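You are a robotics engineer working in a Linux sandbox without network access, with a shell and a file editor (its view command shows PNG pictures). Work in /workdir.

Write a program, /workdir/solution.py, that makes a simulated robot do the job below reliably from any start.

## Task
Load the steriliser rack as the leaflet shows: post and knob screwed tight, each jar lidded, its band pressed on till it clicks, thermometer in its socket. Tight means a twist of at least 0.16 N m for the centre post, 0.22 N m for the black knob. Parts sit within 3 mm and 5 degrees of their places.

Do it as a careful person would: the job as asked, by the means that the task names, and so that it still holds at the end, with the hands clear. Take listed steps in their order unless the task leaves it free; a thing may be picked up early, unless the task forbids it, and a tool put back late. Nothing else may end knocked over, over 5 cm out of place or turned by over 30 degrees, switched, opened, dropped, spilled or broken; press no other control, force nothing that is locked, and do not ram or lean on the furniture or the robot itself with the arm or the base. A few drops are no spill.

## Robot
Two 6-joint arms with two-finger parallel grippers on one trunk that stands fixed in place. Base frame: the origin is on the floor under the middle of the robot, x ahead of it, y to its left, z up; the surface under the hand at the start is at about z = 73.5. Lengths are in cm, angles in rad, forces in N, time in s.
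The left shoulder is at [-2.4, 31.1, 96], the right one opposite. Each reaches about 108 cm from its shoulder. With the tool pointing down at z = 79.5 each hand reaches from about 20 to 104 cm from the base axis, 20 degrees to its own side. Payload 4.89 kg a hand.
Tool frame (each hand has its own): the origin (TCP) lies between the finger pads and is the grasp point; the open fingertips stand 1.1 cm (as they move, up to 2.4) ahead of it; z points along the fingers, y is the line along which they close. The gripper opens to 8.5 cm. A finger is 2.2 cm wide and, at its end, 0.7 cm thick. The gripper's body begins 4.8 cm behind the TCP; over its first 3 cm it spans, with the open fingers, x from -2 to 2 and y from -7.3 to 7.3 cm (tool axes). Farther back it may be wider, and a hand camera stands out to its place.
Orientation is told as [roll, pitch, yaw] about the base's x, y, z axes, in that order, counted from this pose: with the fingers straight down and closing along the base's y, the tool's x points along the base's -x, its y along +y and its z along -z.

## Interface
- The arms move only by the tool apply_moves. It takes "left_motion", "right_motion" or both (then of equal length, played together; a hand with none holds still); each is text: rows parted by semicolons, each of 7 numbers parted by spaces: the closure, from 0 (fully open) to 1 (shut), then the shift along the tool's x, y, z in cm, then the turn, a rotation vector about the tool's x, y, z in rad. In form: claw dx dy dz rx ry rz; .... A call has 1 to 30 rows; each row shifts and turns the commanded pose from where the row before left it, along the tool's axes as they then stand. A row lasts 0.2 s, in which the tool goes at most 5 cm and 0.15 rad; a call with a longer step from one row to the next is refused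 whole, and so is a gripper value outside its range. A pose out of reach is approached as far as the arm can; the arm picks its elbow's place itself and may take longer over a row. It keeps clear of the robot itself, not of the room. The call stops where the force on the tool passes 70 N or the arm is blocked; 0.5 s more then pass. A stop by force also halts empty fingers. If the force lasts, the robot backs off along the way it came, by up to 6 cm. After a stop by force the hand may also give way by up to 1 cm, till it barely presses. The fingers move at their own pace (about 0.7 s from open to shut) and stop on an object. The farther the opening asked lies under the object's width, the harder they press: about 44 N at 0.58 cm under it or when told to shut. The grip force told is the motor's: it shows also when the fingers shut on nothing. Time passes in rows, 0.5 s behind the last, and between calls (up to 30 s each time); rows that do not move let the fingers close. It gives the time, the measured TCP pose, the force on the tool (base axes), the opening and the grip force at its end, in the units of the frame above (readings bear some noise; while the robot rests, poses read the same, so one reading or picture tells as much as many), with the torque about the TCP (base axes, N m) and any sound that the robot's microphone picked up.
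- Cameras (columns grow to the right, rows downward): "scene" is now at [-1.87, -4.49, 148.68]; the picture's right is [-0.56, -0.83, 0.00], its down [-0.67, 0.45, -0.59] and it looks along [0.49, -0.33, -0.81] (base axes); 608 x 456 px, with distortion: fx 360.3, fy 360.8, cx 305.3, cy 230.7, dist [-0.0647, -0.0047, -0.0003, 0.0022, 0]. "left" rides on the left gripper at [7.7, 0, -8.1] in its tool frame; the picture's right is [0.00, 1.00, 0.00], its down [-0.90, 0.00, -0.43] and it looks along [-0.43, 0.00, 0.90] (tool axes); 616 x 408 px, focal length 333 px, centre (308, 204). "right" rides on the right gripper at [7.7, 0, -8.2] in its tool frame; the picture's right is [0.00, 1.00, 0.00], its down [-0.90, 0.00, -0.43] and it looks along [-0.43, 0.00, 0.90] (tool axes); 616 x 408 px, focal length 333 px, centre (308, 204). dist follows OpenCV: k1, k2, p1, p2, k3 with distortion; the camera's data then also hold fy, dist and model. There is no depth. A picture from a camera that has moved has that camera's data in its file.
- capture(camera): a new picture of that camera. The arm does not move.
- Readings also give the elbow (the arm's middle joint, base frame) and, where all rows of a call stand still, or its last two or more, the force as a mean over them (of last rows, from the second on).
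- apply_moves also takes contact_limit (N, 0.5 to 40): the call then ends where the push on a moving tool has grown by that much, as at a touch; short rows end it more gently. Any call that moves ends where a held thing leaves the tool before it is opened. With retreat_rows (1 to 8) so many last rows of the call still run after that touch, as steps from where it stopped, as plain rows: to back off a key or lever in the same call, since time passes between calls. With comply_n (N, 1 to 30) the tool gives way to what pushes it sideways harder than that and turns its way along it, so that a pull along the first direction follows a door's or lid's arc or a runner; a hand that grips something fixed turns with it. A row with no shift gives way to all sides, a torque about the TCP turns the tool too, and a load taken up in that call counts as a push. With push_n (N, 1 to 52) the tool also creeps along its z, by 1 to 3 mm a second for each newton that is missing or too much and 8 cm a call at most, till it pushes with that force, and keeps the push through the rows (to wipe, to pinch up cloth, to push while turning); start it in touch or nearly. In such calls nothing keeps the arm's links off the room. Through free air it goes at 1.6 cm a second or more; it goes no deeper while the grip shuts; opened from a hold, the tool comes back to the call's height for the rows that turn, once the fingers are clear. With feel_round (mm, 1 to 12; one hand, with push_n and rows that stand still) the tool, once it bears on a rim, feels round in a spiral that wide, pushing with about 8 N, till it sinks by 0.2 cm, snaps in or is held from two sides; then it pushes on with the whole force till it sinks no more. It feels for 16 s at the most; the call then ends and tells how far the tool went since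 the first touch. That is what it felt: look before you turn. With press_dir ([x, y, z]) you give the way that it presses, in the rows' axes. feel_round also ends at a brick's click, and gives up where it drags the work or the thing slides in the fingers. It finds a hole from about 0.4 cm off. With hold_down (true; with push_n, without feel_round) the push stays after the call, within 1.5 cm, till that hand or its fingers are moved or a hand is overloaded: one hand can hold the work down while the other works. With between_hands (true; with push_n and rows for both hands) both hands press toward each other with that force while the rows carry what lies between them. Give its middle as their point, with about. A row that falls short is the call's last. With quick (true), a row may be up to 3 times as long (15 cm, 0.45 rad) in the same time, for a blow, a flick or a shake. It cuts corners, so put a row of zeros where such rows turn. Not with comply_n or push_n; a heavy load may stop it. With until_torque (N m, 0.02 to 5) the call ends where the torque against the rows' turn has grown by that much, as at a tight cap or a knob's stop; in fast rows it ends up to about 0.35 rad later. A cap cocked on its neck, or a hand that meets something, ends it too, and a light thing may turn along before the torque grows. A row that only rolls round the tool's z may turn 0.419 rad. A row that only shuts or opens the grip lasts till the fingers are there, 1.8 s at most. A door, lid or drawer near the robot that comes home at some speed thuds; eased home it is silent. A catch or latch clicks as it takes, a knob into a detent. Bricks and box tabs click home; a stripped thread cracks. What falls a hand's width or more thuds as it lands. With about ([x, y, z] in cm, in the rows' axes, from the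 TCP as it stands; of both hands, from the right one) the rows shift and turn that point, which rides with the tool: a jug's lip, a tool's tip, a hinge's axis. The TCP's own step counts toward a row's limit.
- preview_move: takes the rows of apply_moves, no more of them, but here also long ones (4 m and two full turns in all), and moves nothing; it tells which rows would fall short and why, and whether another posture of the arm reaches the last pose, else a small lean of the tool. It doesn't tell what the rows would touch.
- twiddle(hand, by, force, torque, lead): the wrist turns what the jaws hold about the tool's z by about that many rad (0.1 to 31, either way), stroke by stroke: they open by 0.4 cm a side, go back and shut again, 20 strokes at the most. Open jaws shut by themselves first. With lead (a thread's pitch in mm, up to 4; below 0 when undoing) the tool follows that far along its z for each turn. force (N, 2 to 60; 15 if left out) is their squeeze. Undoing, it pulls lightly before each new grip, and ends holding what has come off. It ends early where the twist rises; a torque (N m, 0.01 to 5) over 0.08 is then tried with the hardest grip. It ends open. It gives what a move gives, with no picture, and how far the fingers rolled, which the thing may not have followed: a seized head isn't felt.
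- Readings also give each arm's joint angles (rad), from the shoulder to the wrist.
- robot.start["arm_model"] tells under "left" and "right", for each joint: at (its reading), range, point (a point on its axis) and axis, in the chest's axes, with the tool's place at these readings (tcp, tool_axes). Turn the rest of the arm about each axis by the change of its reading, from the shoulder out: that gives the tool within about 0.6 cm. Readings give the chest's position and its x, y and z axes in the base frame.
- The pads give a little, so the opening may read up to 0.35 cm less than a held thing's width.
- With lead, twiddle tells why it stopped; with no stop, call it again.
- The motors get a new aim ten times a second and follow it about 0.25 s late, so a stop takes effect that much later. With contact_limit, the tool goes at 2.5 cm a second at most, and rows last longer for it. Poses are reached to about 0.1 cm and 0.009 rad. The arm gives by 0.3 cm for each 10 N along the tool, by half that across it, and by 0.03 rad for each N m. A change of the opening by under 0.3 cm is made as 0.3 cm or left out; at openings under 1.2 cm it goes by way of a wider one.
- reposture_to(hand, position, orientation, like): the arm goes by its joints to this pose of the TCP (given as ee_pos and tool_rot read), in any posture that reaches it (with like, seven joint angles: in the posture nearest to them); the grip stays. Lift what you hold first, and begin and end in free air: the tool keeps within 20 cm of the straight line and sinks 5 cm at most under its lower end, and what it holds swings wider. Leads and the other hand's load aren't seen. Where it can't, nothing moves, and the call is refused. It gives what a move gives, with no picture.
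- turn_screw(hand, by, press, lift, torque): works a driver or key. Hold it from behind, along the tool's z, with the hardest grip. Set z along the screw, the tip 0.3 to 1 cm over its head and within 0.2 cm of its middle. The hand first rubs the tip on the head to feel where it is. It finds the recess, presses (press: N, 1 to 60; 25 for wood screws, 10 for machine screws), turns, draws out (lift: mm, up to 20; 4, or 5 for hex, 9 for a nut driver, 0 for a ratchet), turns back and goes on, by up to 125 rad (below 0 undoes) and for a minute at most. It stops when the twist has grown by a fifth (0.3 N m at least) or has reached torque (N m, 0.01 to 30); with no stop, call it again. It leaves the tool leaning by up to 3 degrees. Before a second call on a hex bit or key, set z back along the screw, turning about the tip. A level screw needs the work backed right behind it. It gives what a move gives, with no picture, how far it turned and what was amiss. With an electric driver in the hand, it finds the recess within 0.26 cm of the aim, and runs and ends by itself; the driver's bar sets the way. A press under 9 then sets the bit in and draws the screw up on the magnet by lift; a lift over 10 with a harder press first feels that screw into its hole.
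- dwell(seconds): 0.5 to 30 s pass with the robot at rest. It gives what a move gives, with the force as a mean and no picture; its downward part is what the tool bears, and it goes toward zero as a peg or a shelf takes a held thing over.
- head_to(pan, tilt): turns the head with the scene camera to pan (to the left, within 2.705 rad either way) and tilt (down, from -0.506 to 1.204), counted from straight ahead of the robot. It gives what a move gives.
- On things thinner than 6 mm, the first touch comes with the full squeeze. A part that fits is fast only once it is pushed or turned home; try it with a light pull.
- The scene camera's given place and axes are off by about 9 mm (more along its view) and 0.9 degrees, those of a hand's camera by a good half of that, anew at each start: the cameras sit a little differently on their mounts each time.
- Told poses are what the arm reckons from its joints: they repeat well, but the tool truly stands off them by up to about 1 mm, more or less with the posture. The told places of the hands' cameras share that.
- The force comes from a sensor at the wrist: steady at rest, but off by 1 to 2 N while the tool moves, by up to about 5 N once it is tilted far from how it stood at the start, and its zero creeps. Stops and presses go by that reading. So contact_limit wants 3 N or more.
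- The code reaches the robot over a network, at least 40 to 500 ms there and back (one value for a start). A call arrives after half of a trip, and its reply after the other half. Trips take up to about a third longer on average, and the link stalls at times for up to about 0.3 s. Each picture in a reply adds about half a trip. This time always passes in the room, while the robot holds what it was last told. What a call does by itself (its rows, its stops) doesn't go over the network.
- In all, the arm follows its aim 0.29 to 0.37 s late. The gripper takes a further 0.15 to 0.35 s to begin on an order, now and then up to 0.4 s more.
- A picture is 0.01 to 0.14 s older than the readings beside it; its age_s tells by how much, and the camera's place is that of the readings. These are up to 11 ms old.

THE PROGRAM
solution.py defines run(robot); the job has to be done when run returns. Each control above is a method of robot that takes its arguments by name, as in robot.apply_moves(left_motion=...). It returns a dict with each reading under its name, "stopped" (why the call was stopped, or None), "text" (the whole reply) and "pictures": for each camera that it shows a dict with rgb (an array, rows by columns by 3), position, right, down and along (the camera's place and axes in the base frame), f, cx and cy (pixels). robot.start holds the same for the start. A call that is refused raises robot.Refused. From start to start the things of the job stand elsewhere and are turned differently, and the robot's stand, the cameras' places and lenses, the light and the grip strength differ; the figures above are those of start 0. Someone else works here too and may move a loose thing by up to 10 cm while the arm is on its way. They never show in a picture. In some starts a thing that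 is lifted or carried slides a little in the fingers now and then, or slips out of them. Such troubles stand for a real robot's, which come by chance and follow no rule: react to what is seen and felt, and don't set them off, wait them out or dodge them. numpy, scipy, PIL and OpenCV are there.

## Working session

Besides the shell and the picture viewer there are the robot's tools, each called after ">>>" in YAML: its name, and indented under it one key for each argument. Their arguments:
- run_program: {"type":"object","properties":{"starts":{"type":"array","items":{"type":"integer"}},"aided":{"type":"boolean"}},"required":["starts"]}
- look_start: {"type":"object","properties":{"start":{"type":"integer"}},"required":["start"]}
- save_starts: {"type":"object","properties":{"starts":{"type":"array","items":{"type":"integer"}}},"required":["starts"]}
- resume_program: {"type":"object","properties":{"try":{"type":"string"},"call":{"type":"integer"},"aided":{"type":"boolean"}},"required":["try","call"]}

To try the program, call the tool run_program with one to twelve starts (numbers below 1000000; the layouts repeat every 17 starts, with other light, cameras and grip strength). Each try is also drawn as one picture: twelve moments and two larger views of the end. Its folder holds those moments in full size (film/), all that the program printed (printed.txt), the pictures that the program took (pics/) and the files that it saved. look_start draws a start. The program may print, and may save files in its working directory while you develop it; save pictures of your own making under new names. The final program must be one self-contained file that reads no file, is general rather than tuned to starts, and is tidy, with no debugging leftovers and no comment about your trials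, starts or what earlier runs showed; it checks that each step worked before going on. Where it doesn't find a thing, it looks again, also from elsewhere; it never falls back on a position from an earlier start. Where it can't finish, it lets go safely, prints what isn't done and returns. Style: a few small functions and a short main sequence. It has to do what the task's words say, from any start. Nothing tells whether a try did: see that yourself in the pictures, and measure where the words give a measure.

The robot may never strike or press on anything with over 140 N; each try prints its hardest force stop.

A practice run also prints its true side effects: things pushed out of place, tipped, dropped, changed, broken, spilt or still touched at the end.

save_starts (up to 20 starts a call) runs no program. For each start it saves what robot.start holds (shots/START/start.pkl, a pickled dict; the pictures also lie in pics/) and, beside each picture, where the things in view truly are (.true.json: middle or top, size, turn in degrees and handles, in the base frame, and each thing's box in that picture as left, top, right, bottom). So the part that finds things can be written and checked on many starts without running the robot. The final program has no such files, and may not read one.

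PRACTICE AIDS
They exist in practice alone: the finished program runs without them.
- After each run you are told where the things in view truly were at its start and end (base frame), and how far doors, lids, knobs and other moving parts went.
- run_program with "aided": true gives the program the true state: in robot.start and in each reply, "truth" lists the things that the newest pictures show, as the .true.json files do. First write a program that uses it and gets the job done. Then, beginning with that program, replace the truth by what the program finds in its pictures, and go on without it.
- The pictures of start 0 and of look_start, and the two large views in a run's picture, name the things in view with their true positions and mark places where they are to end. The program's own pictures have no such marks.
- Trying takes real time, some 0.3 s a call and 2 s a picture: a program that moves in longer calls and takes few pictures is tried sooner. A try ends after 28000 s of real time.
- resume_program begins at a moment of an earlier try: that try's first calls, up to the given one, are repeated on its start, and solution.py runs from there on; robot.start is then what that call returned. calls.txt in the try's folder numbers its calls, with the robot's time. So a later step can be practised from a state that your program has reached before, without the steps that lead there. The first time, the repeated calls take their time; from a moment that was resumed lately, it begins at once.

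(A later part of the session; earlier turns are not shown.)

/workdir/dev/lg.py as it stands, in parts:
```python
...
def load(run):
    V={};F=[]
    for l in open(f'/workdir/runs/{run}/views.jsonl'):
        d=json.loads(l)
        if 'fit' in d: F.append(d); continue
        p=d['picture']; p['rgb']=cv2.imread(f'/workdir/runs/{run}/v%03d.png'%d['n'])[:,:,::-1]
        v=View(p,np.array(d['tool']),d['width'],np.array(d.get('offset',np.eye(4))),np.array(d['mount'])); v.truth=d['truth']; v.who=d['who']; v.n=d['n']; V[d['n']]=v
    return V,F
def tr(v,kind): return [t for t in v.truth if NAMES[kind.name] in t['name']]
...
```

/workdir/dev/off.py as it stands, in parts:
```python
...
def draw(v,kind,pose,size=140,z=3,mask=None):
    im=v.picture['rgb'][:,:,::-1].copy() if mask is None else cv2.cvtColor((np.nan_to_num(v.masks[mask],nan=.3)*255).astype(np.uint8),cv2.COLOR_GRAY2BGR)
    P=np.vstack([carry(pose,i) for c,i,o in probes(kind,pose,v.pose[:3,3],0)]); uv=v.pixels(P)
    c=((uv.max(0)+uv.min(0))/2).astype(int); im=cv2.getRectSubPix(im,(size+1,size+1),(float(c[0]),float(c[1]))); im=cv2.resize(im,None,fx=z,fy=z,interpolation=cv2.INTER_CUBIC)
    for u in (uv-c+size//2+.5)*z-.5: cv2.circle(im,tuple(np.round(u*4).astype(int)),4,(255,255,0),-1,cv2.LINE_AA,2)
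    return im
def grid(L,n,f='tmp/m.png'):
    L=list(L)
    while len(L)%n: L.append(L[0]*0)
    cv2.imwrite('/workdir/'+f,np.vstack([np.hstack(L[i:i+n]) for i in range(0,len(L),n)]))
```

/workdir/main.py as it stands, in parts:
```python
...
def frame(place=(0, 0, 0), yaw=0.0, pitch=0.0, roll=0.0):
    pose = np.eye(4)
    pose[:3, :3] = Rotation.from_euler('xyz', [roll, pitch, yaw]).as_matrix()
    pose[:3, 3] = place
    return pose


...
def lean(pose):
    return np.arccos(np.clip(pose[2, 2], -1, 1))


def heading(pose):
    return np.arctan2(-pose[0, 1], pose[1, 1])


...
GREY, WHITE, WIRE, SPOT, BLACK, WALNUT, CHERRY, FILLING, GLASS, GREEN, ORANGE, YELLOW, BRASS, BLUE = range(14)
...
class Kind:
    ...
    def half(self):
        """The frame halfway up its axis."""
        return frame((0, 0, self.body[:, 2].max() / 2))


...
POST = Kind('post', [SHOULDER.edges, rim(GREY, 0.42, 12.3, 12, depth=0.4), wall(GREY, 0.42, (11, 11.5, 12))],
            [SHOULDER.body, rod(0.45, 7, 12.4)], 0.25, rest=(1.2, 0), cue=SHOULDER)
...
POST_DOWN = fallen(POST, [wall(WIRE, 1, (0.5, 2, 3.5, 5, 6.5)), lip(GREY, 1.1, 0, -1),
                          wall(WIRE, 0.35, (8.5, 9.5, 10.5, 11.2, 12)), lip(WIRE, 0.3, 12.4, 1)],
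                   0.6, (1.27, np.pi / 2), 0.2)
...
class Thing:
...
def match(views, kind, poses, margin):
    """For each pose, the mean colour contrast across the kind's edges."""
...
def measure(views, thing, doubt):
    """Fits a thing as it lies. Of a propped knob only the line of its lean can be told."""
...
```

```bash
cd /workdir && cat dev/mk.py dev/hook.py dev/exp4.py dev/lg.py dev/ed.py; sed -n 1,80p dev/off.py; cat dev/un.py; cat dev/t_f3.py
```

```text
import glob,sys
src=''.join(open(f).read() for f in sorted(glob.glob('/workdir/src/*.py'))).rstrip()+'\n'
open('/workdir/main.py','w').write(src)
if len(sys.argv)>1:
    open('/workdir/solution.py','w').write(src+(''.join(open('/workdir/dev/%s.py'%h).read() for h in sys.argv[1:]) if sys.argv[1]!='final' else ''))


# ---- development logging
import json as _json, sys as _sys, time as _time, traceback as _tb
_log = open('log.txt', 'w'); _pics = open('views.jsonl', 'w'); _T0 = _time.time(); _S = {'n': 0, 'pic': 0, 'truth': [], 'hand': None}
_STD = ('clock', 'left_', 'right_', 'chest', 'head pan', 'left joints', 'right joints', 'truth')
_NAMES = {'rack': 'steriliser', 'post': 'centre post', 'jar': 'jar of', 'lid': 'glass lid', 'band': 'brass band', 'star': 'star', 'knob': 'knob', 'thermometer': 'thermo'}
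def _say(*a): print(*a, file=_log, flush=True)
def _r(v, n=2): return '[' + ' '.join(f'{x:.{n}f}' for x in v) + ']'
def _who(): return '<'.join(f.name for f in _tb.extract_stack()[-3:-8:-1] if f.name not in ('play', 'call', '_wrapped', '<lambda>'))[:40]
class _Robot:
    def __init__(s, r): s._r = r; s.start = r.start; s.Refused = r.Refused
    def __getattr__(s, name):
        def call(**kw):
            _S['n'] += 1
            try: res = getattr(s._r, name)(**kw)
            except s.Refused as e:
                _say(_S['n'], name, 'REFUSED', str(e)[:200]); raise
            if name == 'capture':
                _S['truth'] = res.get('truth', [])
            elif name == 'preview_move':
                if 'every row is in reach' not in res['text']: _say(_S['n'], 'preview:', res['text'][:160].replace('\n', ' '))
            else:
                h = 'left' if 'left_motion' in kw else 'right'
                extra = [l[:230 if 'stopped in row' not in l else 75] for l in res['text'].split('\n') if l and not l.startswith(_STD) and 'stops so far' not in l]
                opts = {k: v for k, v in kw.items() if 'motion' not in k and k not in ('press_dir', 'hand')}
                _say(_S['n'], _who(), opts or '', _r(res[h + '_ee_pos']), _r(res[h + '_tool_rot']), 'F', _r(res[h + '_ft_force'], 0), 'w', res[h + '_width'], round(res[h + '_grasp_force']), 't%.0f/%.0f' % (res['clock'], _time.time() - _T0), *extra)
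            return res
        return call
_look = Hand.look
def _newlook(s):
    v = _look(s); _S['pic'] += 1; v.n = _S['n']; v.truth = _S['truth']
    cv2.imwrite('v%03d.png' % _S['n'], v.picture['rgb'][:, :, ::-1])
    print(_json.dumps({'n': _S['n'], 'who': _who(), 'tool': s.pose.tolist(), 'width': s.width, 'mount': s.corrections[1].tolist(), 'offset': s.corrections[0].tolist(), 'truth': v.truth,
                       'picture': {k: np.asarray(x).tolist() for k, x in v.picture.items() if k != 'rgb'}}), file=_pics, flush=True)
    return v
Hand.look = _newlook
_fit = fit
def fit(views, kind, pose, spread, about=None):
    p, sc = _fit(views, kind, pose, spread, about)
    who = _who()
    if 'find_parts' not in who and 'calibrate' not in who:
        c = p[:3, 3] + p[:3, 2] * kind.body[:, 2].max() / 2
        T = [t for t in getattr(views[-1], 'truth', []) if _NAMES[kind.name] in t['name']]
        t = min(T, key=lambda t: norm(c - t['centre'])) if T else None
        _say('   fit', kind.name, who, 'v%d' % getattr(views[-1], 'n', 0), _r(p[:3, 3]), 'lean %.1f' % np.degrees(lean(p)), 'moved', _r((p - pose)[:3, 3]), 'score %.2f' % sc,
             *(['err', _r(c - t['centre']), 'tilt', t['tilt']] if t else []))
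        print(_json.dumps({'fit': kind.name, 'who': who, 'views': [getattr(v, 'n', 0) for v in views], 'from': pose.tolist(), 'pose': p.tolist(), 'score': float(sc)}), file=_pics, flush=True)
    return p, sc
_find_parts = find_parts
def find_parts(views, scene):
    _find_parts(views, scene)
    _say('   parts', *[t.kind.name + '!' * (t.kind in FALLEN) + _r(t.middle(), 1) for t in scene.loose], 'rack', _r(scene.rack[:3, 3]), round(heading(scene.rack), 3))
_choose = choose
def choose(*a, **k):
    o = _choose(*a, **k)
    _say('   choose', o and (o[3].kind.name, 'cost %.2f gap %.2f' % o[:2], _r(o[2][:3, 3]), 'yaw %.2f' % heading(o[2]), 'sin pitch %.2f' % o[2][2, 0], o[4].height, o[4].reach))
    return o
_persist = persist
def persist(hand, scene, name, step, *arguments):
    _say('==', name, getattr(step, 'func', step).__name__)
    return _persist(hand, scene, name, step, *arguments)
_expect = expect
def expect(condition, trouble):
    if not condition: _say('!! MISHAP', trouble)
    _expect(condition, trouble)
_run = run
def run(robot):
    try: _run(_Robot(robot))
    except Exception:
        _say(_tb.format_exc()); raise
    print('calls', _S['n'], 'real %.0f s' % (_time.time() - _T0))

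# drops parts at a random moment of the carry (practice only)
_rng = np.random.default_rng(int(_time.time() * 1000) % 100000); _count = {}
_ODDS = {'post': 0.8, 'jar': 0.45, 'lid': 0.2, 'band': 0.2, 'star': 0.5, 'knob': 0.7, 'thermometer': 0.5}
_move = Hand.move
def _dropmove(hand, *goals):
    who = _who()
    if hand.load and who.startswith('bring<set_in<fetch'):
        k = hand.load.thing.kind
        if _count.get(k, 0) < (2 if k.count > 1 else 1) and not _count.get('last') and _rng.random() < _ODDS[k.name]:
            _count[k] = _count.get(k, 0) + 1; _count['last'] = True
            rows = hand.rows(goals)[:30]; at = int(_rng.integers(0, max(len(rows) - 2, 1)))
            loose = float(np.clip(1 - (hand.load.grip.width + 0.5) / FULL_WIDTH, 0, 1))
            text = '; '.join(' '.join(f'{v:.5f}' for v in (loose if i >= at else hand.closure, *row)) for i, row in enumerate(rows[:at + 4]))
            hand.read(hand.robot.apply_moves(right_motion=text))
            _say('   EXP drop', k.name, 'row', at, 'of', len(rows)); print('EXP drop', k.name, at, 'of', len(rows))
            hand.play([[0] * 6] * 2)
            return False
        _count['last'] = False
    return _move(hand, *goals)
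Hand.move = _dropmove
import sys,json,os; sys.path.insert(0,'/workdir/dev')
from off import *
def load(run):
    V={};F=[]
    for l in open(f'/workdir/runs/{run}/views.jsonl'):
        d=json.loads(l)
        if 'fit' in d: F.append(d); continue
        p=d['picture']; p['rgb']=cv2.imread(f'/workdir/runs/{run}/v%03d.png'%d['n'])[:,:,::-1]
        v=View(p,np.array(d['tool']),d['width'],np.array(d.get('offset',np.eye(4))),np.array(d['mount'])); v.truth=d['truth']; v.who=d['who']; v.n=d['n']; V[d['n']]=v
    return V,F
def tr(v,kind): return [t for t in v.truth if NAMES[kind.name] in t['name']]
def crop(v,p,size=100,z=3):
    c=v.pixels(np.array([p],float))[0]
    if not(20<c[0]<596 and 20<c[1]<388): return None
    im=cv2.getRectSubPix(v.picture['rgb'][:,:,::-1].copy(),(size,size),(float(c[0]),float(c[1])))
    return cv2.resize(im,None,fx=z,fy=z,interpolation=cv2.INTER_CUBIC)
def sub(p,a,b):
    p='/workdir/'+(p if '/' in p else 'src/'+p); s=open(p).read(); assert s.count(a)>=1,(p,a); open(p,'w').write(s.replace(a,b))
def cut(p,start,end,new):
    p='/workdir/'+(p if '/' in p else 'src/'+p); s=open(p).read(); i=s.index(start); j=s.index(end,i+1) if end else len(s); open(p,'w').write(s[:i]+new+s[j:])
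import sys,json,pickle,time; sys.path.insert(0,'/workdir')
import numpy as np, cv2
import main as M
from main import *
CAM=np.eye(4); CAM[:3,:3]=np.array([[0,1,0],[-0.9028,0,-0.43],[-0.43,0,0.9028]]).T; CAM[:3,3]=[7.7,0,-8.15]
def view(f,mount=np.eye(4),w=None):
    d=pickle.load(open(f,'rb')); p=d['pictures']['right']
    v=View(p,None,w or d.get('right_width',8.53),np.eye(4),mount)
    v.tool=v.told@inv(CAM)
    if 'right_ee_pos' in d:
        r=d['right_tool_rot']; v.tool=frame(d['right_ee_pos'],r[2],r[1],r[0])@np.diag([-1.,1,-1,1])
    v.d=d
    return v
NAMES={'rack':'steriliser','post':'centre post','jar':'jar of','lid':'glass lid','band':'brass band','star':'star','knob':'knob','thermometer':'thermo','block':'block','easel':'leaflet'}
def truth(s,kind):
    out=[]
    for t in json.load(open(f'/workdir/data/{s}/truth.json')):
        if NAMES[kind.name] in t['name'] and not any(norm(np.subtract(t['centre'],o['centre']))<1 for o in out): out.append(t)
    return out
def draw(v,kind,pose,size=140,z=3,mask=None):
    im=v.picture['rgb'][:,:,::-1].copy() if mask is None else cv2.cvtColor((np.nan_to_num(v.masks[mask],nan=.3)*255).astype(np.uint8),cv2.COLOR_GRAY2BGR)
    P=np.vstack([carry(pose,i) for c,i,o in probes(kind,pose,v.pose[:3,3],0)]); uv=v.pixels(P)
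    c=((uv.max(0)+uv.min(0))/2).astype(int); im=cv2.getRectSubPix(im,(size+1,size+1),(float(c[0]),float(c[1]))); im=cv2.resize(im,None,fx=z,fy=z,interpolation=cv2.INTER_CUBIC)
    for u in (uv-c+size//2+.5)*z-.5: cv2.circle(im,tuple(np.round(u*4).astype(int)),4,(255,255,0),-1,cv2.LINE_AA,2)
    return im
def grid(L,n,f='tmp/m.png'):
    L=list(L)
    while len(L)%n: L.append(L[0]*0)
    cv2.imwrite('/workdir/'+f,np.vstack([np.hstack(L[i:i+n]) for i in range(0,len(L),n)]))
"""Offline access to the pictures of unaided runs."""
import sys,os,glob; sys.path.insert(0,'/workdir/dev')
from off import *
def numbers(run): return sorted(int(f.split('/')[-1][:3]) for f in glob.glob(f'/workdir/runs/{run}/pics/*_right.png'))[1:]
def pic(run,n,w,corr=(np.eye(4),np.eye(4))):
    b=f'/workdir/runs/{run}/pics/%03d_right'%n
    p=json.load(open(b+'.json')); p['rgb']=cv2.imread(b+'.png')[:,:,::-1]
    v=View(p,None,w,*corr); v.tool=v.told@inv(CAM); v.tool[:3,3]=v.told[:3,3]-v.tool[:3,:3]@CAMERA; v.n=n
    return v
def calib(run):
    f=f'/workdir/tmp/cal_{run}.pkl'
    if not os.path.exists(f):
        ns=numbers(run)
        views=[pic(run,n,8.53) for n in ns[:6]]; close=[pic(run,n,8.53) for n in ns[6:12]]
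        corr,rack=calibrate(close+views,turned_to_socket(close,scan(views,PLATE)[0][0]))
        sc=Scene(); sc.rack=rack; find_easels([pic(run,n,8.53,corr) for n in ns[:6]],sc)
        pickle.dump((corr,rack,[t.pose for t in sc.fixed]),open(f,'wb'))
    corr,rack,E=pickle.load(open(f,'rb')); sc=Scene(); sc.rack=rack; sc.fixed=[Thing(EASEL,p) for p in E]
    return corr,sc
def crop(v,p,size=100,z=3,mask=None):
    c=v.pixels(np.array([p],float))[0]
    if not(10<c[0]<606 and 10<c[1]<398): return None
    im=v.picture['rgb'][:,:,::-1].copy() if mask is None else cv2.cvtColor((np.nan_to_num(v.masks[mask],nan=.3)*255).astype(np.uint8),cv2.COLOR_GRAY2BGR)
    return cv2.resize(cv2.getRectSubPix(im,(size,size),(float(c[0]),float(c[1]))),None,fx=z,fy=z,interpolation=cv2.INTER_CUBIC)
"""Fallen forms: true and best false match on cached cases."""
import sys; sys.path.insert(0,'/workdir/dev')
from un import *
from multiprocessing import Pool
cv2.setNumThreads(1)
F='/workdir/tmp/fcases.pkl'
def build():
    import fc
    out=[]
    for tag,form,c,vs,sc in fc.all_cases():
        if len(vs)>=4:
            sc.wanted=None; find_parts(vs,sc); sc.loose=[x for x in sc.loose if x.kind.name!=form.name or norm(x.middle()-c[:2])>4]
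        out.append((tag,form.name,c,[(v.picture,v.tool,v.width,v.pose) for v in vs],sc.rack,[t.pose for t in sc.fixed],[(t.kind.name,t.pose) for t in sc.loose]))
    pickle.dump(out,open(F,'wb'))
def load():
    K={k.name:k for k in PARTS}; out=[]
    for tag,name,c,V,rack,E,L in pickle.load(open(F,'rb')):
        vs=[]
        for p,tool,w,pose in V:
            v=View(p,tool,w,np.eye(4),np.eye(4)); v.pose=pose; vs.append(v)
        sc=Scene(); sc.rack=rack; sc.fixed=[Thing(EASEL,p) for p in E]; sc.loose=[Thing(K[n],p) for n,p in L]
        out.append((tag,name,c,vs,sc))
    return out
def mid(t): return (t.pose@t.kind.half())[:3,3]
def report(case,form):
    tag,name,c,vs,sc=case; t=time.time()
    likely=[Thing(form,p) for p,_ in M.scan(vs,form)]
    likely=list(filter(sc.has_room,likely)); rank=[i for i,x in enumerate(likely) if norm(mid(x)[:2]-c[:2])<2.5]
    R=[M.measure(vs,x,0.6) for x in likely[:7 if len(vs)>=4 else 0]]
    if not rank or rank[0]>=len(R): R.append(M.measure(vs,likely[rank[0]] if rank else Thing(form,frame(c,0,np.pi/2)@inv(form.half())),0.6))
    T=sorted([r for r in R if norm(mid(r[0])[:2]-c[:2])<2.5],key=lambda r:-r[1]); Fa=sorted([r for r in R if norm(mid(r[0])[:2]-c[:2])>4 and sc.has_room(r[0])],key=lambda r:-r[1])
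    a=f"{T[0][1]:.2f} err {(mid(T[0][0])-c).round(1)} yaw {heading(T[0][0].pose):.2f} lean {np.degrees(lean(T[0][0].pose)):.0f}{'P'*T[0][0].propped}" if T else 'None'
    b=f"{Fa[0][1]:.2f} {mid(Fa[0][0]).round(0)}" if Fa else ''
    return f"{tag:16} n{len(vs)} rank {rank[:1]} {a:52}| {b} {time.time()-t:.0f}s"
def run_all(form,cases=None):
    global _C,_form
    _C=[c for c in (cases or load()) if c[1]==form.name]; _form=form
    with Pool(2) as p:
        for o in p.imap(_one,range(len(_C))): print(o,flush=True)
def _one(i): return report(_C[i],_form)
if __name__=='__main__':
    if not os.path.exists(F): build()
    run_all(POST_DOWN); run_all(JAR_DOWN)
```

```bash
cd /workdir && for s in 1 5 13 3 11 12; do echo "=== $s"; grep -E "EXP drop|MISHAP|^==|parts " runs/038_start$s/log.txt | cut -c1-150 | uniq | head -40; done 2>&1 | grep -v "parts " | head -150
```

```text
=== 1
== post screw
   EXP drop post row 3 of 11
!! MISHAP it slipped
!! MISHAP it is not where it was
!! MISHAP it is not where it was
!! MISHAP it is not where it was
!! MISHAP it is not where it was
!! MISHAP it is not where it was
!! MISHAP it is not where it was
!! MISHAP it is not where it was
=== 5
== post screw
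   EXP drop post row 4 of 11
!! MISHAP it slipped
!! MISHAP it is not where it was
!! MISHAP it is not where it was
!! MISHAP it is not where it was
!! MISHAP it is not where it was
!! MISHAP it is not where it was
!! MISHAP it is not where it was
!! MISHAP it is not where it was
=== 13
== post screw
   EXP drop post row 4 of 11
!! MISHAP it slipped
!! MISHAP it is not to be seen
!! MISHAP it is not where it was
!! MISHAP it is not where it was
!! MISHAP it is not where it was
!! MISHAP it is not where it was
!! MISHAP it is not where it was
!! MISHAP it is not where it was
=== 3
== post screw
== jar put
   EXP drop jar row 9 of 13
!! MISHAP it is not in its place
== jar put
!! MISHAP it is not where it was
!! MISHAP it is not where it was
!! MISHAP it is not where it was
!! MISHAP it is not where it was
!! MISHAP it slipped
=== 11
== post screw
   EXP drop post row 5 of 10
!! MISHAP the fingers missed it
== jar put
   EXP drop jar row 4 of 11
!! MISHAP it slipped
== jar put
   EXP drop jar row 1 of 12
!! MISHAP it slipped
== jar put
== lid uncover
== lid put
   EXP drop lid row 8 of 13
!! MISHAP it is not in its place
== lid put
!! MISHAP the fingers met something
   EXP drop lid row 3 of 11
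!! MISHAP it slipped
== lid put
== band put
== band press
== band put
== band press
== band put
== band press
== band put
== band press
== band put
== band press
== star put
== knob screw
   EXP drop knob row 4 of 11
!! MISHAP it slipped
=== 12
== post screw
   EXP drop post row 5 of 11
!! MISHAP it slipped
!! MISHAP it is not where it was
== jar put
== lid uncover
== lid put
   EXP drop lid row 0 of 8
!! MISHAP it slipped
== lid put
== band put
== band press
== band put
   EXP drop band row 16 of 25
!! MISHAP it slipped
== band press
== band put
   EXP drop band row 7 of 17
!! MISHAP it slipped
== band press
== band put
!! MISHAP it is not to be seen
!! MISHAP it is not to be seen
```

```bash
cd /workdir && cat > dev/t_p38.py <<'EOF'
import sys; sys.path.insert(0,'/workdir/dev')
from lg import *
L=[]
for run in ('038_start1','038_start5','038_start13'):
    V,F=load(run)
    ns=sorted(V)
    # truth of the post after drop
    for n in ns:
        t=tr(V[n],POST)
        if t and V[n].who.startswith('overview<inspect'):
            print(run,n,V[n].who,t[0]['centre'],t[0]['tilt'])
    print([ (f['who'][:32],round(f['score'],2),np.round(np.array(f['pose'])[:3,3],0).tolist(),round(float(np.degrees(lean(np.array(f['pose'])))))) for f in F if f['fit']=='post' and 'relocate' in f['who'] and 'rolled' not in f['who']][:12])
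EOF
python dev/t_p38.py | cut -c1-900 | head -60; grep -E "parts " runs/038_start1/log.txt | sed 's/.*\(post[^]]*]\).*/\1/' | head; grep -E "parts " runs/038_start13/log.txt | sed 's/.*\(post[^]]*]\).*/\1/' | cut -c1-60| head; grep -E "parts " runs/038_start5/log.txt | sed 's/.*\(post[^]]*]\).*/\1/' | cut -c1-60| head
```

```text
038_start1 38 overview<inspect<fetch<screw<persist [74.3, -70.2, 80.9] 0
038_start1 41 overview<inspect<fetch<screw<persist [74.3, -70.2, 80.9] 0
038_start1 44 overview<inspect<fetch<screw<persist [74.3, -70.2, 80.9] 0
038_start1 85 overview<inspect<stand_up<fetch<screw [64.2, -68.7, 74.8] 90
038_start1 88 overview<inspect<stand_up<fetch<screw [64.2, -68.7, 74.8] 90
038_start1 91 overview<inspect<stand_up<fetch<screw [64.2, -68.7, 74.8] 90
038_start1 113 overview<inspect<stand_up<fetch<screw [48.4, -64.9, 74.8] 90
038_start1 116 overview<inspect<stand_up<fetch<screw [48.4, -64.9, 74.8] 90
038_start1 119 overview<inspect<stand_up<fetch<screw [48.4, -64.9, 74.8] 90
038_start1 152 overview<inspect<stand_up<fetch<screw [48.4, -64.9, 74.8] 90
038_start1 155 overview<inspect<stand_up<fetch<screw [48.4, -64.9, 74.8] 90
038_start1 158 overview<inspect<stand_up<fetch<screw [48.4, -64.9, 74.8] 90
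038_start1 190 overview<inspect<stand_up<fetch<screw [48.4, -64.9, 74.8] 90
038_start1 193 overview<inspect<stand_up<fetch<screw [48.4, -64.9, 74.8] 90
038_start1 196 overview<inspect<stand_up<fetch<screw [48.4, -64.9, 74.8] 90
038_start1 227 overview<inspect<stand_up<fetch<screw [48.4, -64.9, 74.8] 90
038_start1 230 overview<inspect<stand_up<fetch<screw [48.4, -64.9, 74.8] 90
038_start1 233 overview<inspect<stand_up<fetch<screw [48.4, -64.9, 74.8] 90
038_start1 267 overview<inspect<stand_up<fetch<screw [48.4, -64.9, 74.8] 90
038_start1 270 overview<inspect<stand_up<fetch<screw [48.4, -64.9, 74.8] 90
038_start1 273 overview<inspect<stand_up<fetch<screw [48.4, -64.9, 74.8] 90
038_start1 312 overview<inspect<fetch<screw<persist [48.4, -64.9, 74.8] 90
038_start1 317 overview<inspect<fetch<screw<persist [48.4, -64.9, 74.8] 90
038_start1 342 overview<inspect<stand_up<fetch<screw [48.4, -64.9, 74.8] 90
038_start1 345 overview<inspect<stand_up<fetch<screw [48.4, -64.9, 74.8] 90
038_start1 348 overview<inspect<stand_up<fetch<screw [48.4, -64.9, 74.8] 90
[('measure<<genexpr><best<relocate<', 0.48, [74.0, -70.0, 75.0], 0), ('measure<<genexpr><best<relocate<', 0.46, [74.0, -70.0, 75.0], 0), ('measure<<genexpr><best<relocate<', 0.08, [66.0, -69.0, 75.0], 0), ('measure<<genexpr><best<relocate<', 0.1, [65.0, -69.0, 75.0], 0), ('measure<<genexpr><best<relocate<', 0.1, [51.0, -65.0, 75.0], 0), ('measure<<genexpr><best<relocate<', 0.11, [48.0, -65.0, 75.0], 0), ('measure<<genexpr><best<relocate<', 0.12, [51.0, -65.0, 75.0], 0), ('measure<<genexpr><best<relocate<', 0.13, [49.0, -65.0, 75.0], 0), ('measure<<genexpr><best<relocate<', 0.12, [51.0, -65.0, 75.0], 0), ('measure<<genexpr><best<relocate<', 0.12, [48.0, -65.0, 75.0], 0), ('measure<<genexpr><best<relocate<', 0.12, [51.0, -65.0, 75.0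], 0), ('measure<<genexpr><best<relocate<', 0.12, [49.0, -65.0, 75.0], 0)]
038_start5 37 overview<inspect<fetch<screw<persist [67.2, -70.8, 80.9] 0
038_start5 40 overview<inspect<fetch<screw<persist [67.2, -70.8, 80.9] 0
038_start5 43 overview<inspect<fetch<screw<persist [67.2, -70.8, 80.9] 0
038_start5 84 overview<inspect<fetch<screw<persist [76.2, -74.2, 75.1] 87
038_start5 87 overview<inspect<fetch<screw<persist [76.2, -74.2, 75.1] 87
038_start5 91 overview<inspect<fetch<screw<persist [76.2, -74.2, 75.1] 87
038_start5 119 overview<inspect<fetch<screw<persist [76.2, -74.2, 75.1] 87
038_start5 122 overview<inspect<fetch<screw<persist [76.2, -74.2, 75.1] 87
038_start5 125 overview<inspect<fetch<screw<persist [76.2, -74.2, 75.1] 87
038_start5 151 overview<inspect<fetch<screw<persist [76.2, -74.2, 75.1] 87
038_start5 156 overview<inspect<fetch<screw<persist [76.2, -74.2, 75.1] 87
038_start5 160 overview<inspect<fetch<screw<persist [76.2, -74.2, 75.1] 87
038_start5 186 overview<inspect<fetch<screw<persist [76.2, -74.2, 75.1] 87
038_start5 189 overview<inspect<fetch<screw<persist [76.2, -74.2, 75.1] 87
038_start5 193 overview<inspect<fetch<screw<persist [76.2, -74.2, 75.1] 87
038_start5 221 overview<inspect<fetch<screw<persist [76.2, -74.2, 75.1] 87
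038_start5 224 overview<inspect<fetch<screw<persist [76.2, -74.2, 75.1] 87
038_start5 227 overview<inspect<fetch<screw<persist [76.2, -74.2, 75.1] 87
038_start5 253 overview<inspect<fetch<screw<persist [76.2, -74.2, 75.1] 87
038_start5 258 overview<inspect<fetch<screw<persist [76.2, -74.2, 75.1] 87
038_start5 262 overview<inspect<fetch<screw<persist [76.2, -74.2, 75.1] 87
038_start5 287 overview<inspect<stand_up<fetch<screw [76.2, -74.2, 75.1] 87
038_start5 291 overview<inspect<stand_up<fetch<screw [76.2, -74.2, 75.1] 87
038_start5 294 overview<inspect<stand_up<fetch<screw [76.2, -74.2, 75.1] 87
[('measure<<genexpr><best<relocate<', 0.51, [67.0, -71.0, 75.0], 0), ('measure<<genexpr><best<relocate<', 0.52, [67.0, -71.0, 75.0], 0), ('measure<<genexpr><best<relocate<', 0.09, [69.0, -74.0, 75.0], 0), ('measure<<genexpr><best<relocate<', 0.16, [25.0, -14.0, 75.0], 0), ('measure<<genexpr><best<relocate<', 0.11, [76.0, -2.0, 75.0], 0), ('measure<<genexpr><best<relocate<', 0.22, [72.0, -74.0, 75.0], 0), ('measure<<genexpr><best<relocate<', 0.15, [25.0, -14.0, 75.0], 0), ('measure<<genexpr><best<relocate<', 0.11, [80.0, -2.0, 75.0], 0), ('measure<<genexpr><best<relocate<', 0.16, [77.0, -14.0, 75.0], 0)]
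038_start13 38 overview<inspect<fetch<screw<persist [71.0, -71.1, 80.9] 0
038_start13 41 overview<inspect<fetch<screw<persist [71.0, -71.1, 80.9] 0
038_start13 44 overview<inspect<fetch<screw<persist [71.0, -71.1, 80.9] 0
038_start13 111 overview<inspect<fetch<screw<persist [71.4, -58.9, 74.8] 90
038_start13 115 overview<inspect<fetch<screw<persist [71.4, -58.9, 74.8] 90
038_start13 119 overview<inspect<fetch<screw<persist [71.4, -58.9, 74.8] 90
038_start13 145 overview<inspect<fetch<screw<persist [71.4, -58.9, 74.8] 90
038_start13 148 overview<inspect<fetch<screw<persist [71.4, -58.9, 74.8] 90
post[74.4 -70.2]
post![65.2 -69.0]
post![47.7 -65.0]
post![47.5 -64.8]
post![47.6 -64.9]
post![47.5 -64.7]
post[78.5 -89.7]
post![47.7 -64.8]
post![81.8 -9.6]
post[71.0 -70.8]
   parts star[64.2 -12.1] jar[35.6 -19.1] jar[47.0 -21.1] ja
post[76.2 -11.9]
post[27.5 5.1]
post![70.7 -58.7]
post[26.0 -14.9]
post[74.2 -89.7]
post![70.6 -58.5]
post![76.4 -11.7]
post[67.3 -70.7]
post[69.6 -74.3]
post[26.4 -14.8]
post[75.8 -2.7]
post[69.6 -74.2]
post[26.3 -14.8]
post[75.8 -2.7]
post![77.2 -14.6]
post[26.3 -14.8]
```

```bash
cd /workdir && cat > dev/t_p38.py <<'EOF'
import sys; sys.path.insert(0,'/workdir/dev')
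from lg import *
L=[]
for run,ns in (('038_start1',(85,88,91)),('038_start1',(113,116,119)),('038_start13',(111,115,119)),('038_start5',(84,87,91))):
    V,F=load(run)
    vs=[V[n] for n in ns]; c=np.array(tr(vs[0],POST)[0]['centre'])
    th,sc=measure(vs,Thing(POST_DOWN,frame(c,0,np.pi/2)@inv(POST_DOWN.half())),0.6)
    print(run,sc,(th.pose@POST.half())[:3,3]-c,heading(th.pose),[round(match([v],POST_DOWN,th.pose[None],0.2)[0],2) for v in vs])
    for v in vs: L.append(draw(v,POST_DOWN,th.pose,140,2))
    for v in vs: L.append(draw(v,POST_DOWN,th.pose,140,2,WIRE))
grid(L,6)
EOF
python dev/mk.py; python dev/t_p38.py; sed -n '/EXP drop/,/^120/p' runs/038_start1/log.txt | grep -v measure_rolled | grep -v sightings | cut -c1-190 | sed -n 30,70p
```

```text
038_start1 0.6501479958876585 [ 0.22338862 -0.0648373  -0.03      ] 3.1045297102848464 [np.float64(0.52), np.float64(0.73), np.float64(0.7)]
038_start1 0.6286467278181617 [ 0.08012971  0.00701734 -0.03      ] -0.033987268344182996 [np.float64(0.6), np.float64(0.4), np.float64(0.77)]
038_start13 0.7017671763896942 [-0.81214184 -0.08521097  0.17659125] 0.5542341915461374 [np.float64(0.7), np.float64(0.0), np.float64(0.0)]
038_start5 0.35369074225425723 [-1.1042363 -2.6593053 -0.33     ] -2.0997057765878884 [np.float64(0.02), np.float64(0.47), np.float64(0.28)]
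100 feel<trim<grasp<take {'contact_limit': 8} [67.06 -68.80 76.10] [0.00 0.00 -0.04] F [1 0 1] w 3.89 0 t216/517
101 open<grasp<take<move_free  [67.05 -68.81 76.11] [-0.00 0.00 -0.04] F [1 0 1] w 2.53 34 t218/519
102 take<move_free<stand_up<fetch  [67.12 -68.87 80.08] [-0.00 0.00 -0.04] F [0 0 -2] w 2.53 35 t220/521
106 move<_dropmove<bring<lay_free  [45.56 -64.91 92.09] [-0.00 0.01 3.14] F [1 0 -2] w 2.48 34 t229/529
107 feel<lay_free<move_free<stand_up {'contact_limit': 5} [45.58 -64.88 77.71] [-0.00 0.01 3.14] F [1 0 -1] w 2.48 34 t236/535
108 feel<lay_free<move_free<stand_up {'contact_limit': 4} [45.60 -64.93 76.07] [0.00 0.01 3.13] F [0 -0 0] w 2.48 34 t239/538 stopped in row 10 (right hand): the force on the tool changed by
109 open<release<lay_free<move_free  [45.60 -64.92 76.07] [0.00 0.00 3.13] F [0 0 0] w 3.91 0 t241/540
110 move<_dropmove<withdraw<lay_free  [45.59 -64.91 83.05] [0.00 0.01 3.13] F [1 -0 0] w 3.91 0 t242/541
112 move<_dropmove<overview<inspect  [46.88 -79.06 104.75] [0.00 0.44 0.00] F [-1 0 1] w 3.91 0 t250/546
115 move<_dropmove<overview<inspect  [46.66 -50.93 104.69] [0.00 0.44 0.00] F [-1 -1 0] w 3.91 0 t253/549
118 move<_dropmove<overview<inspect  [65.78 -64.82 104.67] [0.00 0.44 0.00] F [-1 0 -0] w 3.91 0 t257/552
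   fit post measure<<genexpr><best<relocate<inspect v119 [51.40 -65.12 74.70] lean 0.0 moved [3.90 -0.19 0.00] score 0.10 err [3.00 -0.22 6.10] tilt 90
   choose ('post', 'cost 0.50 gap 2.97', '[48.99 -64.91 76.00]', 'yaw -0.03', 'sin pitch 0.81', 5.5, 0.9)
121 open<take<stand_up<fetch  [65.78 -64.81 104.68] [-0.00 0.44 0.00] F [-1 0 0] w 3.91 0 t260/560
122 move<_dropmove<take<stand_up  [48.98 -64.94 92.07] [0.00 0.95 -0.03] F [-1 0 1] w 3.91 0 t263/562
123 feel<take<stand_up<fetch {'contact_limit': 8} [49.00 -64.94 83.02] [0.00 0.95 -0.03] F [-1 0 1] w 3.91 0 t268/565
   fit post measure<<genexpr><best<relocate<take v124 [48.20 -64.76 74.70] lean 0.0 moved [0.46 0.11 0.00] score 0.11 err [-0.20 0.14 6.10] tilt 90
!! MISHAP it is not where it was
125 open<release<let_go<persist  [48.99 -64.95 83.03] [0.00 0.95 -0.04] F [-1 0 1] w 5.2 0 t272/573
126 move<_dropmove<withdraw<let_go  [48.97 -64.95 90.04] [0.00 0.95 -0.04] F [-1 -0 0] w 5.2 0 t273/574
128 move<_dropmove<overview<table_views  [53.38 -97.85 112.82] [-0.00 0.44 0.00] F [-0 0 0] w 5.2 0 t277/577
131 move<_dropmove<overview<table_views  [53.20 -58.04 112.66] [-0.01 0.44 0.00] F [-0 -1 0] w 5.2 0 t282/581
134 move<_dropmove<overview<table_views  [53.27 -18.00 112.96] [-0.00 0.44 0.00] F [-0 -1 0] w 5.2 0 t286/585
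136 preview: right hand would fall short: row 2 (row 2: joint 3 at its end (1 is at the shoulder); short by 7.3 cm and 0.0 rad; no clear posture reaches the last pose from h
138 move<_dropmove<overview<table_views  [73.69 -18.02 112.86] [0.01 0.30 0.00] F [-1 -0 1] w 5.2 0 t290/588
140 preview: right hand would fall short: row 2 (row 2: joint 3 at its end (1 is at the shoulder); short by 15.7 cm and 0.07 rad; no clear posture reaches the last pose from
142 move<_dropmove<overview<table_views  [73.67 -58.06 112.88] [0.00 0.30 0.00] F [-0 -0 -0] w 5.2 0 t294/592
144 preview: right hand would fall short: row 2 (row 2: joint 3 at its end (1 is at the shoulder); short by 31.4 cm and 0.105 rad; no clear posture reaches the last pose fro
145 preview: right hand would fall short: row 2 (row 2: joint 3 at its end (1 is at the shoulder); short by 25.0 cm and 0.0 rad; no clear posture reaches the last pose from 
146 preview: right hand would fall short: row 2 (row 2: joint 3 at its end (1 is at the shoulder); short by 10.2 cm and 0.035 rad; no clear posture reaches the last pose fro
148 move<_dropmove<overview<table_views  [62.05 -97.94 110.46] [0.00 0.00 -0.00] F [0 1 0] w 5.2 0 t300/597
   fit rack find_rack<survey<persist<persist<run v149 [67.97 -44.92 73.55] lean 0.0 moved [0.01 0.02 0.00] score 0.56 err [0.07 -0.02 0.10] tilt 0
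   parts star[69.6 -12.5] jar[52.7 -13.1] jar[52.1 -29.5] jar[42.8 -8.9] jar[40.6 -23.6] jar[65.2 -29.0] lid[64.2 -80.0] lid[52.9 -82.5] lid[43.0 -77.0] lid[72.5 -93.2] lid[43.1 -93.1] band[
151 move<_dropmove<overview<inspect  [47.01 -78.98 104.85] [-0.01 0.43 -0.00] F [0 -1 1] w 5.2 0 t334/829
154 move<_dropmove<overview<inspect  [46.98 -51.01 104.71] [-0.00 0.44 0.00] F [-1 0 0] w 5.2 0 t337/832
157 move<_dropmove<overview<inspect  [65.94 -65.07 104.60] [0.00 0.44 0.00] F [-1 -0 0] w 5.2 0 t340/834
   fit post measure<<genexpr><best<relocate<inspect v158 [51.45 -64.57 74.70] lean 0.0 moved [3.75 0.46 0.00] score 0.12 err [3.05 0.33 6.10] tilt 90
   choose ('post', 'cost 0.50 gap 3.03', '[48.93 -64.89 76.00]', 'yaw -0.02', 'sin pitch 0.81', 5.5, 0.9)
   choose ('post', 'cost 0.50 gap 3.03', '[48.93 -64.89 76.00]', 'yaw -0.02', 'sin pitch 0.81', 5.5, 0.9)
161 open<take<stand_up<fetch  [65.92 -65.06 104.61] [0.00 0.44 0.00] F [-1 -0 -0] w 3.91 0 t345/842
162 move<_dropmove<take<stand_up  [48.88 -64.86 92.04] [0.01 0.95 -0.01] F [-1 -0 0] w 3.91 0 t348/844
```

View /workdir/tmp/m.png

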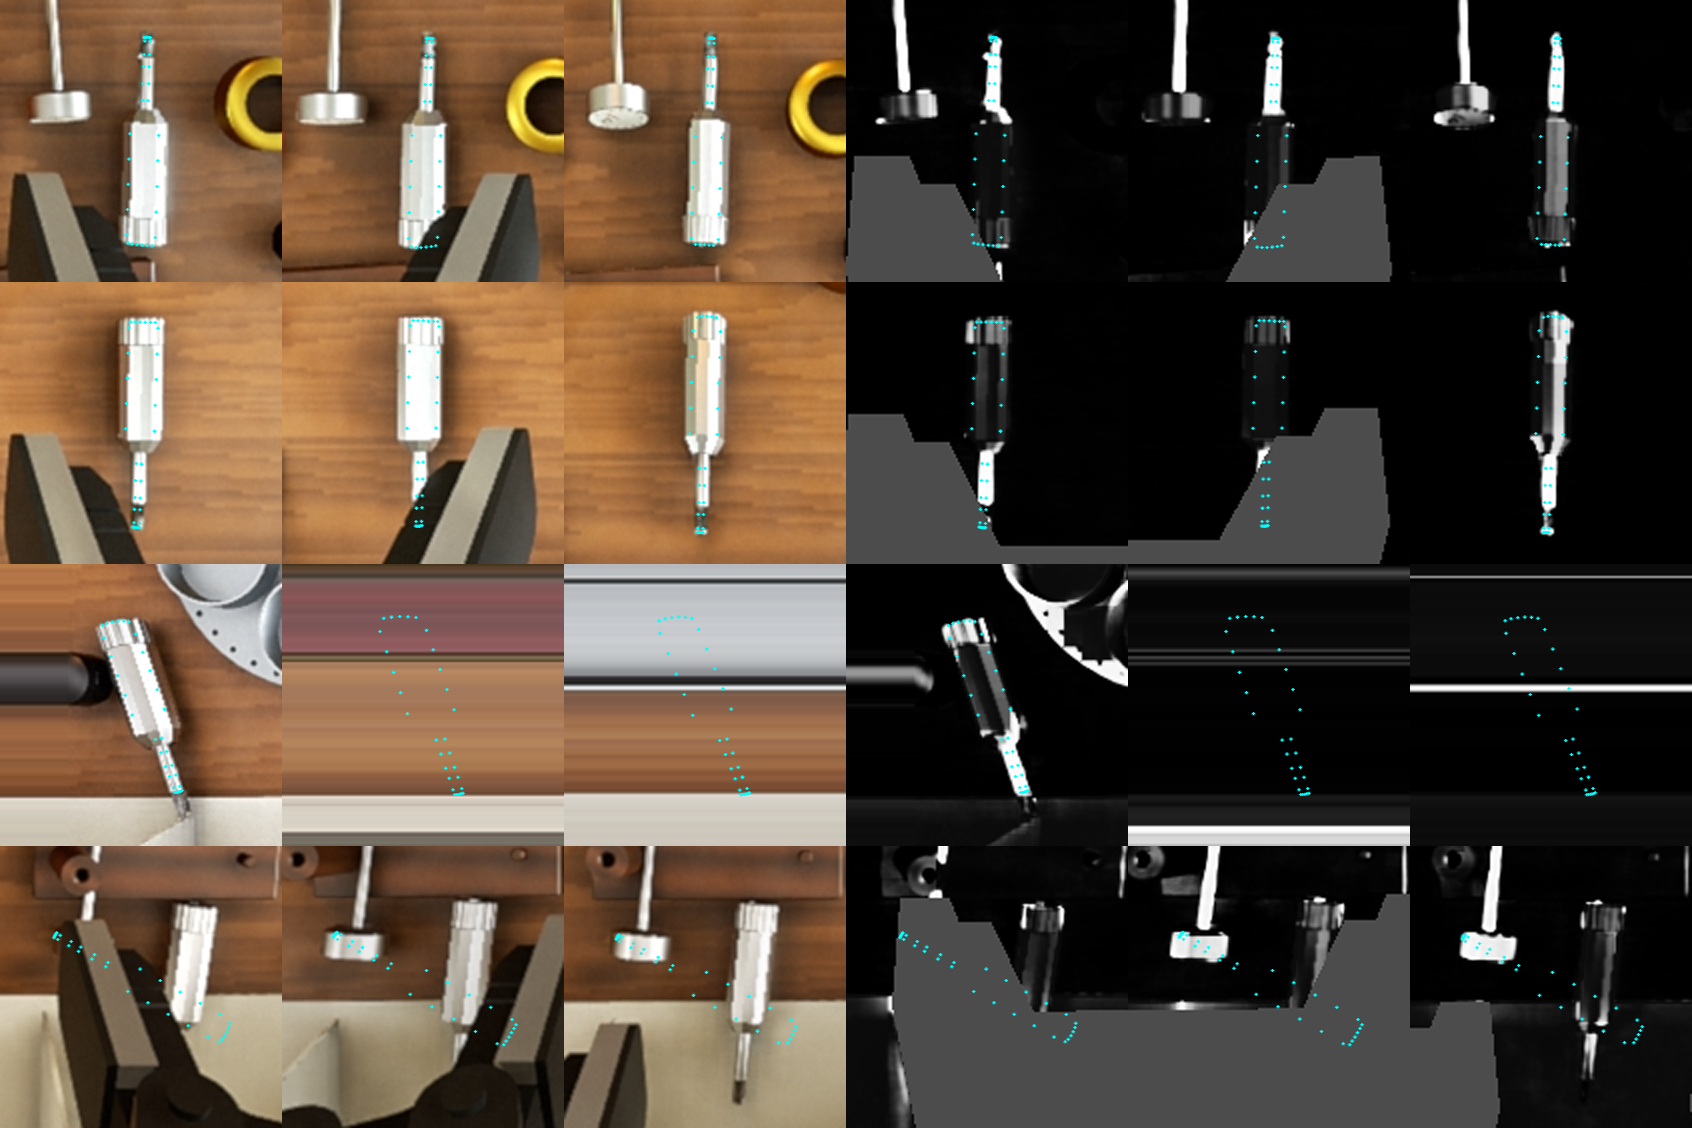

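```bash
cd /workdir && ls runs | sed 's/_start.*//' | sort | uniq -c | tr '\n' ' '; echo; for r in 016 017 018 022 023 026; do grep -H -E "left the tool" runs/${r}_start*/log.txt 2>/dev/null | cut -c1-170; done | head -40; ls runs/037_start129; head -30 runs/037_start129/calls.txt | cut -c1-160
```

```text
      1 002       1 003       1 004       1 005       2 006      12 007       3 008       1 009       1 010       1 011       1 012       1 013       1 014       1 015       2 016       8 017      12 018       4 019       6 020       6 021      12 022      12 023      12 024       6 025       3 026      12 027       2 028       1 029       1 030       1 031       1 032       1 033       1 034       1 035       6 036      12 037      10 038 
runs/016_start1/log.txt:357 move<withdraw<confirm<press_band  [67.64 -51.65 90.52] [-0.00 0.00 -0.79] F [1 -0 -1] w 3.8 0 t868/979 stopped in row 2 (right hand): the held
runs/016_start1/log.txt:389 move<withdraw<confirm<press_band  [74.32 -47.42 91.24] [0.00 0.00 -0.26] F [1 0 -0] w 3.8 0 t934/1051 stopped in row 2 (right hand): the held 
runs/016_start1/log.txt:416 move<withdraw<confirm<press_band  [72.13 -39.71 90.74] [-0.00 0.00 -0.00] F [0 1 -0] w 3.8 0 t994/1119 stopped in row 2 (right hand): the held
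runs/016_start1/log.txt:474 move<withdraw<confirm<press_band  [61.78 -46.71 91.50] [0.00 0.00 -0.27] F [1 1 0] w 3.8 0 t1114/1250 stopped in row 2 (right hand): the held 
runs/016_start4/log.txt:355 move<withdraw<confirm<press_band  [60.25 -40.89 90.82] [0.00 0.00 -0.14] F [0 -0 -2] w 3.84 0 t837/958 stopped in row 2 (right hand): the held
runs/016_start4/log.txt:387 move<withdraw<confirm<press_band  [55.79 -34.44 90.72] [0.00 0.00 0.39] F [-0 -0 -2] w 3.8 0 t904/1040 stopped in row 2 (right hand): the held
runs/016_start4/log.txt:419 move<withdraw<confirm<press_band  [48.56 -36.84 90.88] [-0.00 -0.01 -0.14] F [0 0 -2] w 3.8 0 t968/1122 stopped in row 2 (right hand): the hel
runs/016_start4/log.txt:448 move<withdraw<confirm<press_band  [48.26 -44.55 91.43] [0.00 0.00 -0.13] F [-0 0 -1] w 3.8 0 t1025/1183 stopped in row 2 (right hand): the hel
runs/016_start4/log.txt:484 move<withdraw<confirm<press_band  [55.74 -46.99 91.41] [-0.00 -0.01 -0.39] F [0 0 -1] w 3.84 0 t1095/1262 stopped in row 2 (right hand): the h
runs/017_start0/log.txt:377 move<withdraw<confirm<press_band  [61.26 -42.55 91.19] [0.00 0.01 -0.27] F [-0 0 -1] w 3.8 0 t806/940 stopped in row 2 (right hand): the held 
runs/017_start0/log.txt:409 move<withdraw<confirm<press_band  [56.47 -36.28 91.21] [0.01 -0.00 0.39] F [-1 -0 -0] w 3.6 0 t864/1003 stopped in row 2 (right hand): the hel
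runs/017_start0/log.txt:438 move<withdraw<confirm<press_band  [49.31 -38.78 90.82] [0.00 0.00 -0.26] F [0 1 -0] w 3.8 0 t918/1067 stopped in row 2 (right hand): the held 
runs/017_start0/log.txt:468 move<withdraw<confirm<press_band  [49.30 -46.55 91.29] [-0.00 -0.00 -0.13] F [-0 -0 -0] w 3.8 0 t970/1127 stopped in row 2 (right hand): the h
runs/017_start10/log.txt:324 move<withdraw<confirm<press_band  [71.46 -46.43 91.06] [0.00 0.00 -0.27] F [0 1 -0] w 3.79 0 t701/801 stopped in row 2 (right hand): the held
runs/017_start10/log.txt:354 move<withdraw<confirm<press_band  [66.54 -40.19 91.23] [-0.00 -0.01 0.40] F [1 1 -0] w 3.84 0 t761/866 stopped in row 2 (right hand): the hel
runs/017_start10/log.txt:380 move<withdraw<confirm<press_band  [59.33 -42.81 91.37] [-0.00 0.00 -0.26] F [1 1 -0] w 3.79 0 t813/924 stopped in row 2 (right hand): the hel
runs/017_start10/log.txt:416 move<withdraw<confirm<press_band  [59.54 -50.67 91.40] [0.00 -0.01 -0.13] F [0 1 0] w 3.79 0 t877/997 stopped in row 2 (right hand): the held
runs/017_start10/log.txt:447 move<withdraw<confirm<press_band  [67.07 -52.67 91.14] [0.00 0.00 -0.40] F [0 1 -1] w 3.79 0 t937/1062 stopped in row 2 (right hand): the hel
runs/017_start12/log.txt:342 move<withdraw<confirm<press_band  [57.74 -33.80 90.81] [0.00 0.00 0.39] F [0 0 1] w 3.79 0 t698/826 stopped in row 2 (right hand): the held t
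runs/017_start12/log.txt:373 move<withdraw<confirm<press_band  [50.33 -36.33 90.82] [0.00 0.00 -0.13] F [1 -0 -0] w 3.79 0 t752/893 stopped in row 2 (right hand): the hel
runs/017_start12/log.txt:400 move<withdraw<confirm<press_band  [50.48 -44.10 90.85] [0.00 0.00 -0.13] F [1 0 0] w 3.84 0 t802/953 stopped in row 2 (right hand): the held 
runs/017_start12/log.txt:427 move<withdraw<confirm<press_band  [58.08 -46.31 90.26] [0.00 -0.00 -0.39] F [1 -0 0] w 3.79 0 t849/1011 stopped in row 2 (right hand): the he
runs/017_start15/log.txt:325 move<withdraw<confirm<press_band  [63.99 -39.58 91.47] [-0.00 0.00 -0.26] F [0 -1 -0] w 3.8 0 t711/824 stopped in row 2 (right hand): the hel
runs/017_start15/log.txt:353 move<withdraw<confirm<press_band  [58.63 -33.93 91.40] [0.00 -0.00 0.53] F [-0 -1 -1] w 3.84 0 t769/892 stopped in row 2 (right hand): the he
runs/017_start15/log.txt:381 move<withdraw<confirm<press_band  [51.57 -37.19 91.46] [0.00 -0.01 -0.26] F [-0 -1 0] w 3.8 0 t822/952 stopped in row 2 (right hand): the hel
runs/017_start15/log.txt:412 move<withdraw<confirm<press_band  [52.73 -44.99 91.00] [0.00 -0.01 0.00] F [-0 -1 -1] w 3.8 0 t882/1026 stopped in row 2 (right hand): the he
runs/017_start15/log.txt:441 move<withdraw<confirm<press_band  [60.46 -46.43 90.71] [0.00 0.00 -0.27] F [0 -1 0] w 3.8 0 t938/1091 stopped in row 2 (right hand): the held
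runs/017_start16/log.txt:375 move<withdraw<confirm<press_band  [60.21 -51.10 90.60] [0.00 0.00 -0.39] F [0 -0 -0] w 3.8 0 t855/964 stopped in row 2 (right hand): the held
runs/017_start16/log.txt:403 move<withdraw<confirm<press_band  [55.70 -44.71 91.35] [0.00 -0.01 0.39] F [0 -0 -0] w 3.69 0 t913/1030 stopped in row 2 (right hand): the he
runs/017_start16/log.txt:470 move<withdraw<confirm<press_band  [48.22 -54.91 90.91] [0.00 -0.00 -0.13] F [-0 -0 -0] w 3.8 0 t1040/1169 stopped in row 2 (right hand): the 
runs/017_start16/log.txt:498 move<withdraw<confirm<press_band  [55.64 -57.29 91.37] [-0.00 -0.01 -0.66] F [0 -1 -1] w 3.8 0 t1100/1245 stopped in row 2 (right hand): the 
runs/017_start2/log.txt:353 move<withdraw<confirm<press_band  [60.88 -44.43 91.32] [-0.00 -0.00 0.39] F [0 -1 0] w 3.76 0 t752/873 stopped in row 2 (right hand): the held
runs/017_start2/log.txt:386 move<withdraw<confirm<press_band  [53.47 -46.96 90.78] [0.00 0.00 -0.39] F [0 -0 0] w 3.81 0 t813/945 stopped in row 2 (right hand): the held 
runs/017_start2/log.txt:418 move<withdraw<confirm<press_band  [53.50 -54.69 90.81] [-0.00 -0.01 -0.13] F [1 -1 0] w 3.81 0 t872/1015 stopped in row 2 (right hand): the he
runs/017_start2/log.txt:448 move<withdraw<confirm<press_band  [60.83 -57.17 91.42] [-0.00 0.00 -0.53] F [1 -1 1] w 3.81 0 t926/1074 stopped in row 2 (right hand): the hel
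runs/017_start3/log.txt:80 take<fetch<put<persist  [45.95 -12.98 83.34] [0.00 0.00 0.40] F [0 -0 0] w 0.0 37 t256/339 stopped in row 4 (right hand): the held thing left t
runs/017_start3/log.txt:139 take<fetch<put<persist  [35.82 -46.30 83.20] [0.00 0.00 -0.66] F [0 -0 -0] w 4.72 0 t370/474 stopped in row 4 (right hand): the held thing lef
runs/017_start5/log.txt:482 move<withdraw<confirm<press_band  [51.52 -40.14 91.49] [0.01 -0.00 -0.66] F [-1 -1 1] w 3.82 0 t1052/1326 stopped in row 2 (right hand): the h
runs/017_start5/log.txt:545 move<withdraw<confirm<press_band  [48.17 -52.32 91.46] [0.00 0.00 0.26] F [-1 -1 1] w 3.92 0 t1165/1453 stopped in row 2 (right hand): the hel
runs/017_start5/log.txt:578 move<withdraw<confirm<press_band  [55.86 -52.02 91.43] [0.00 0.00 -0.39] F [-1 -0 0] w 3.82 0 t1220/1509 stopped in row 2 (right hand): the he
calls.txt
film
film.png
pics
printed.txt
solution.py
1 3.3 s apply_moves
2 3.5 s preview_move
3 7.0 s apply_moves
4 7.2 s capture
5 7.5 s preview_move
6 11.2 s apply_moves
7 11.4 s capture
8 11.8 s preview_move
9 14.7 s apply_moves
10 14.9 s capture
11 15.2 s preview_move
12 15.4 s preview_move
13 17.5 s apply_moves
14 17.7 s capture
15 18.0 s preview_move
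16 21.0 s apply_moves
17 21.2 s capture
18 21.5 s preview_move
19 21.7 s preview_move
20 21.9 s preview_move
21 25.6 s apply_moves
22 25.9 s capture
23 30.5 s apply_moves
24 30.8 s capture
25 32.3 s apply_moves
26 32.5 s capture
27 35.9 s apply_moves
28 36.1 s capture
29 38.9 s apply_moves
30 39.1 s capture
```

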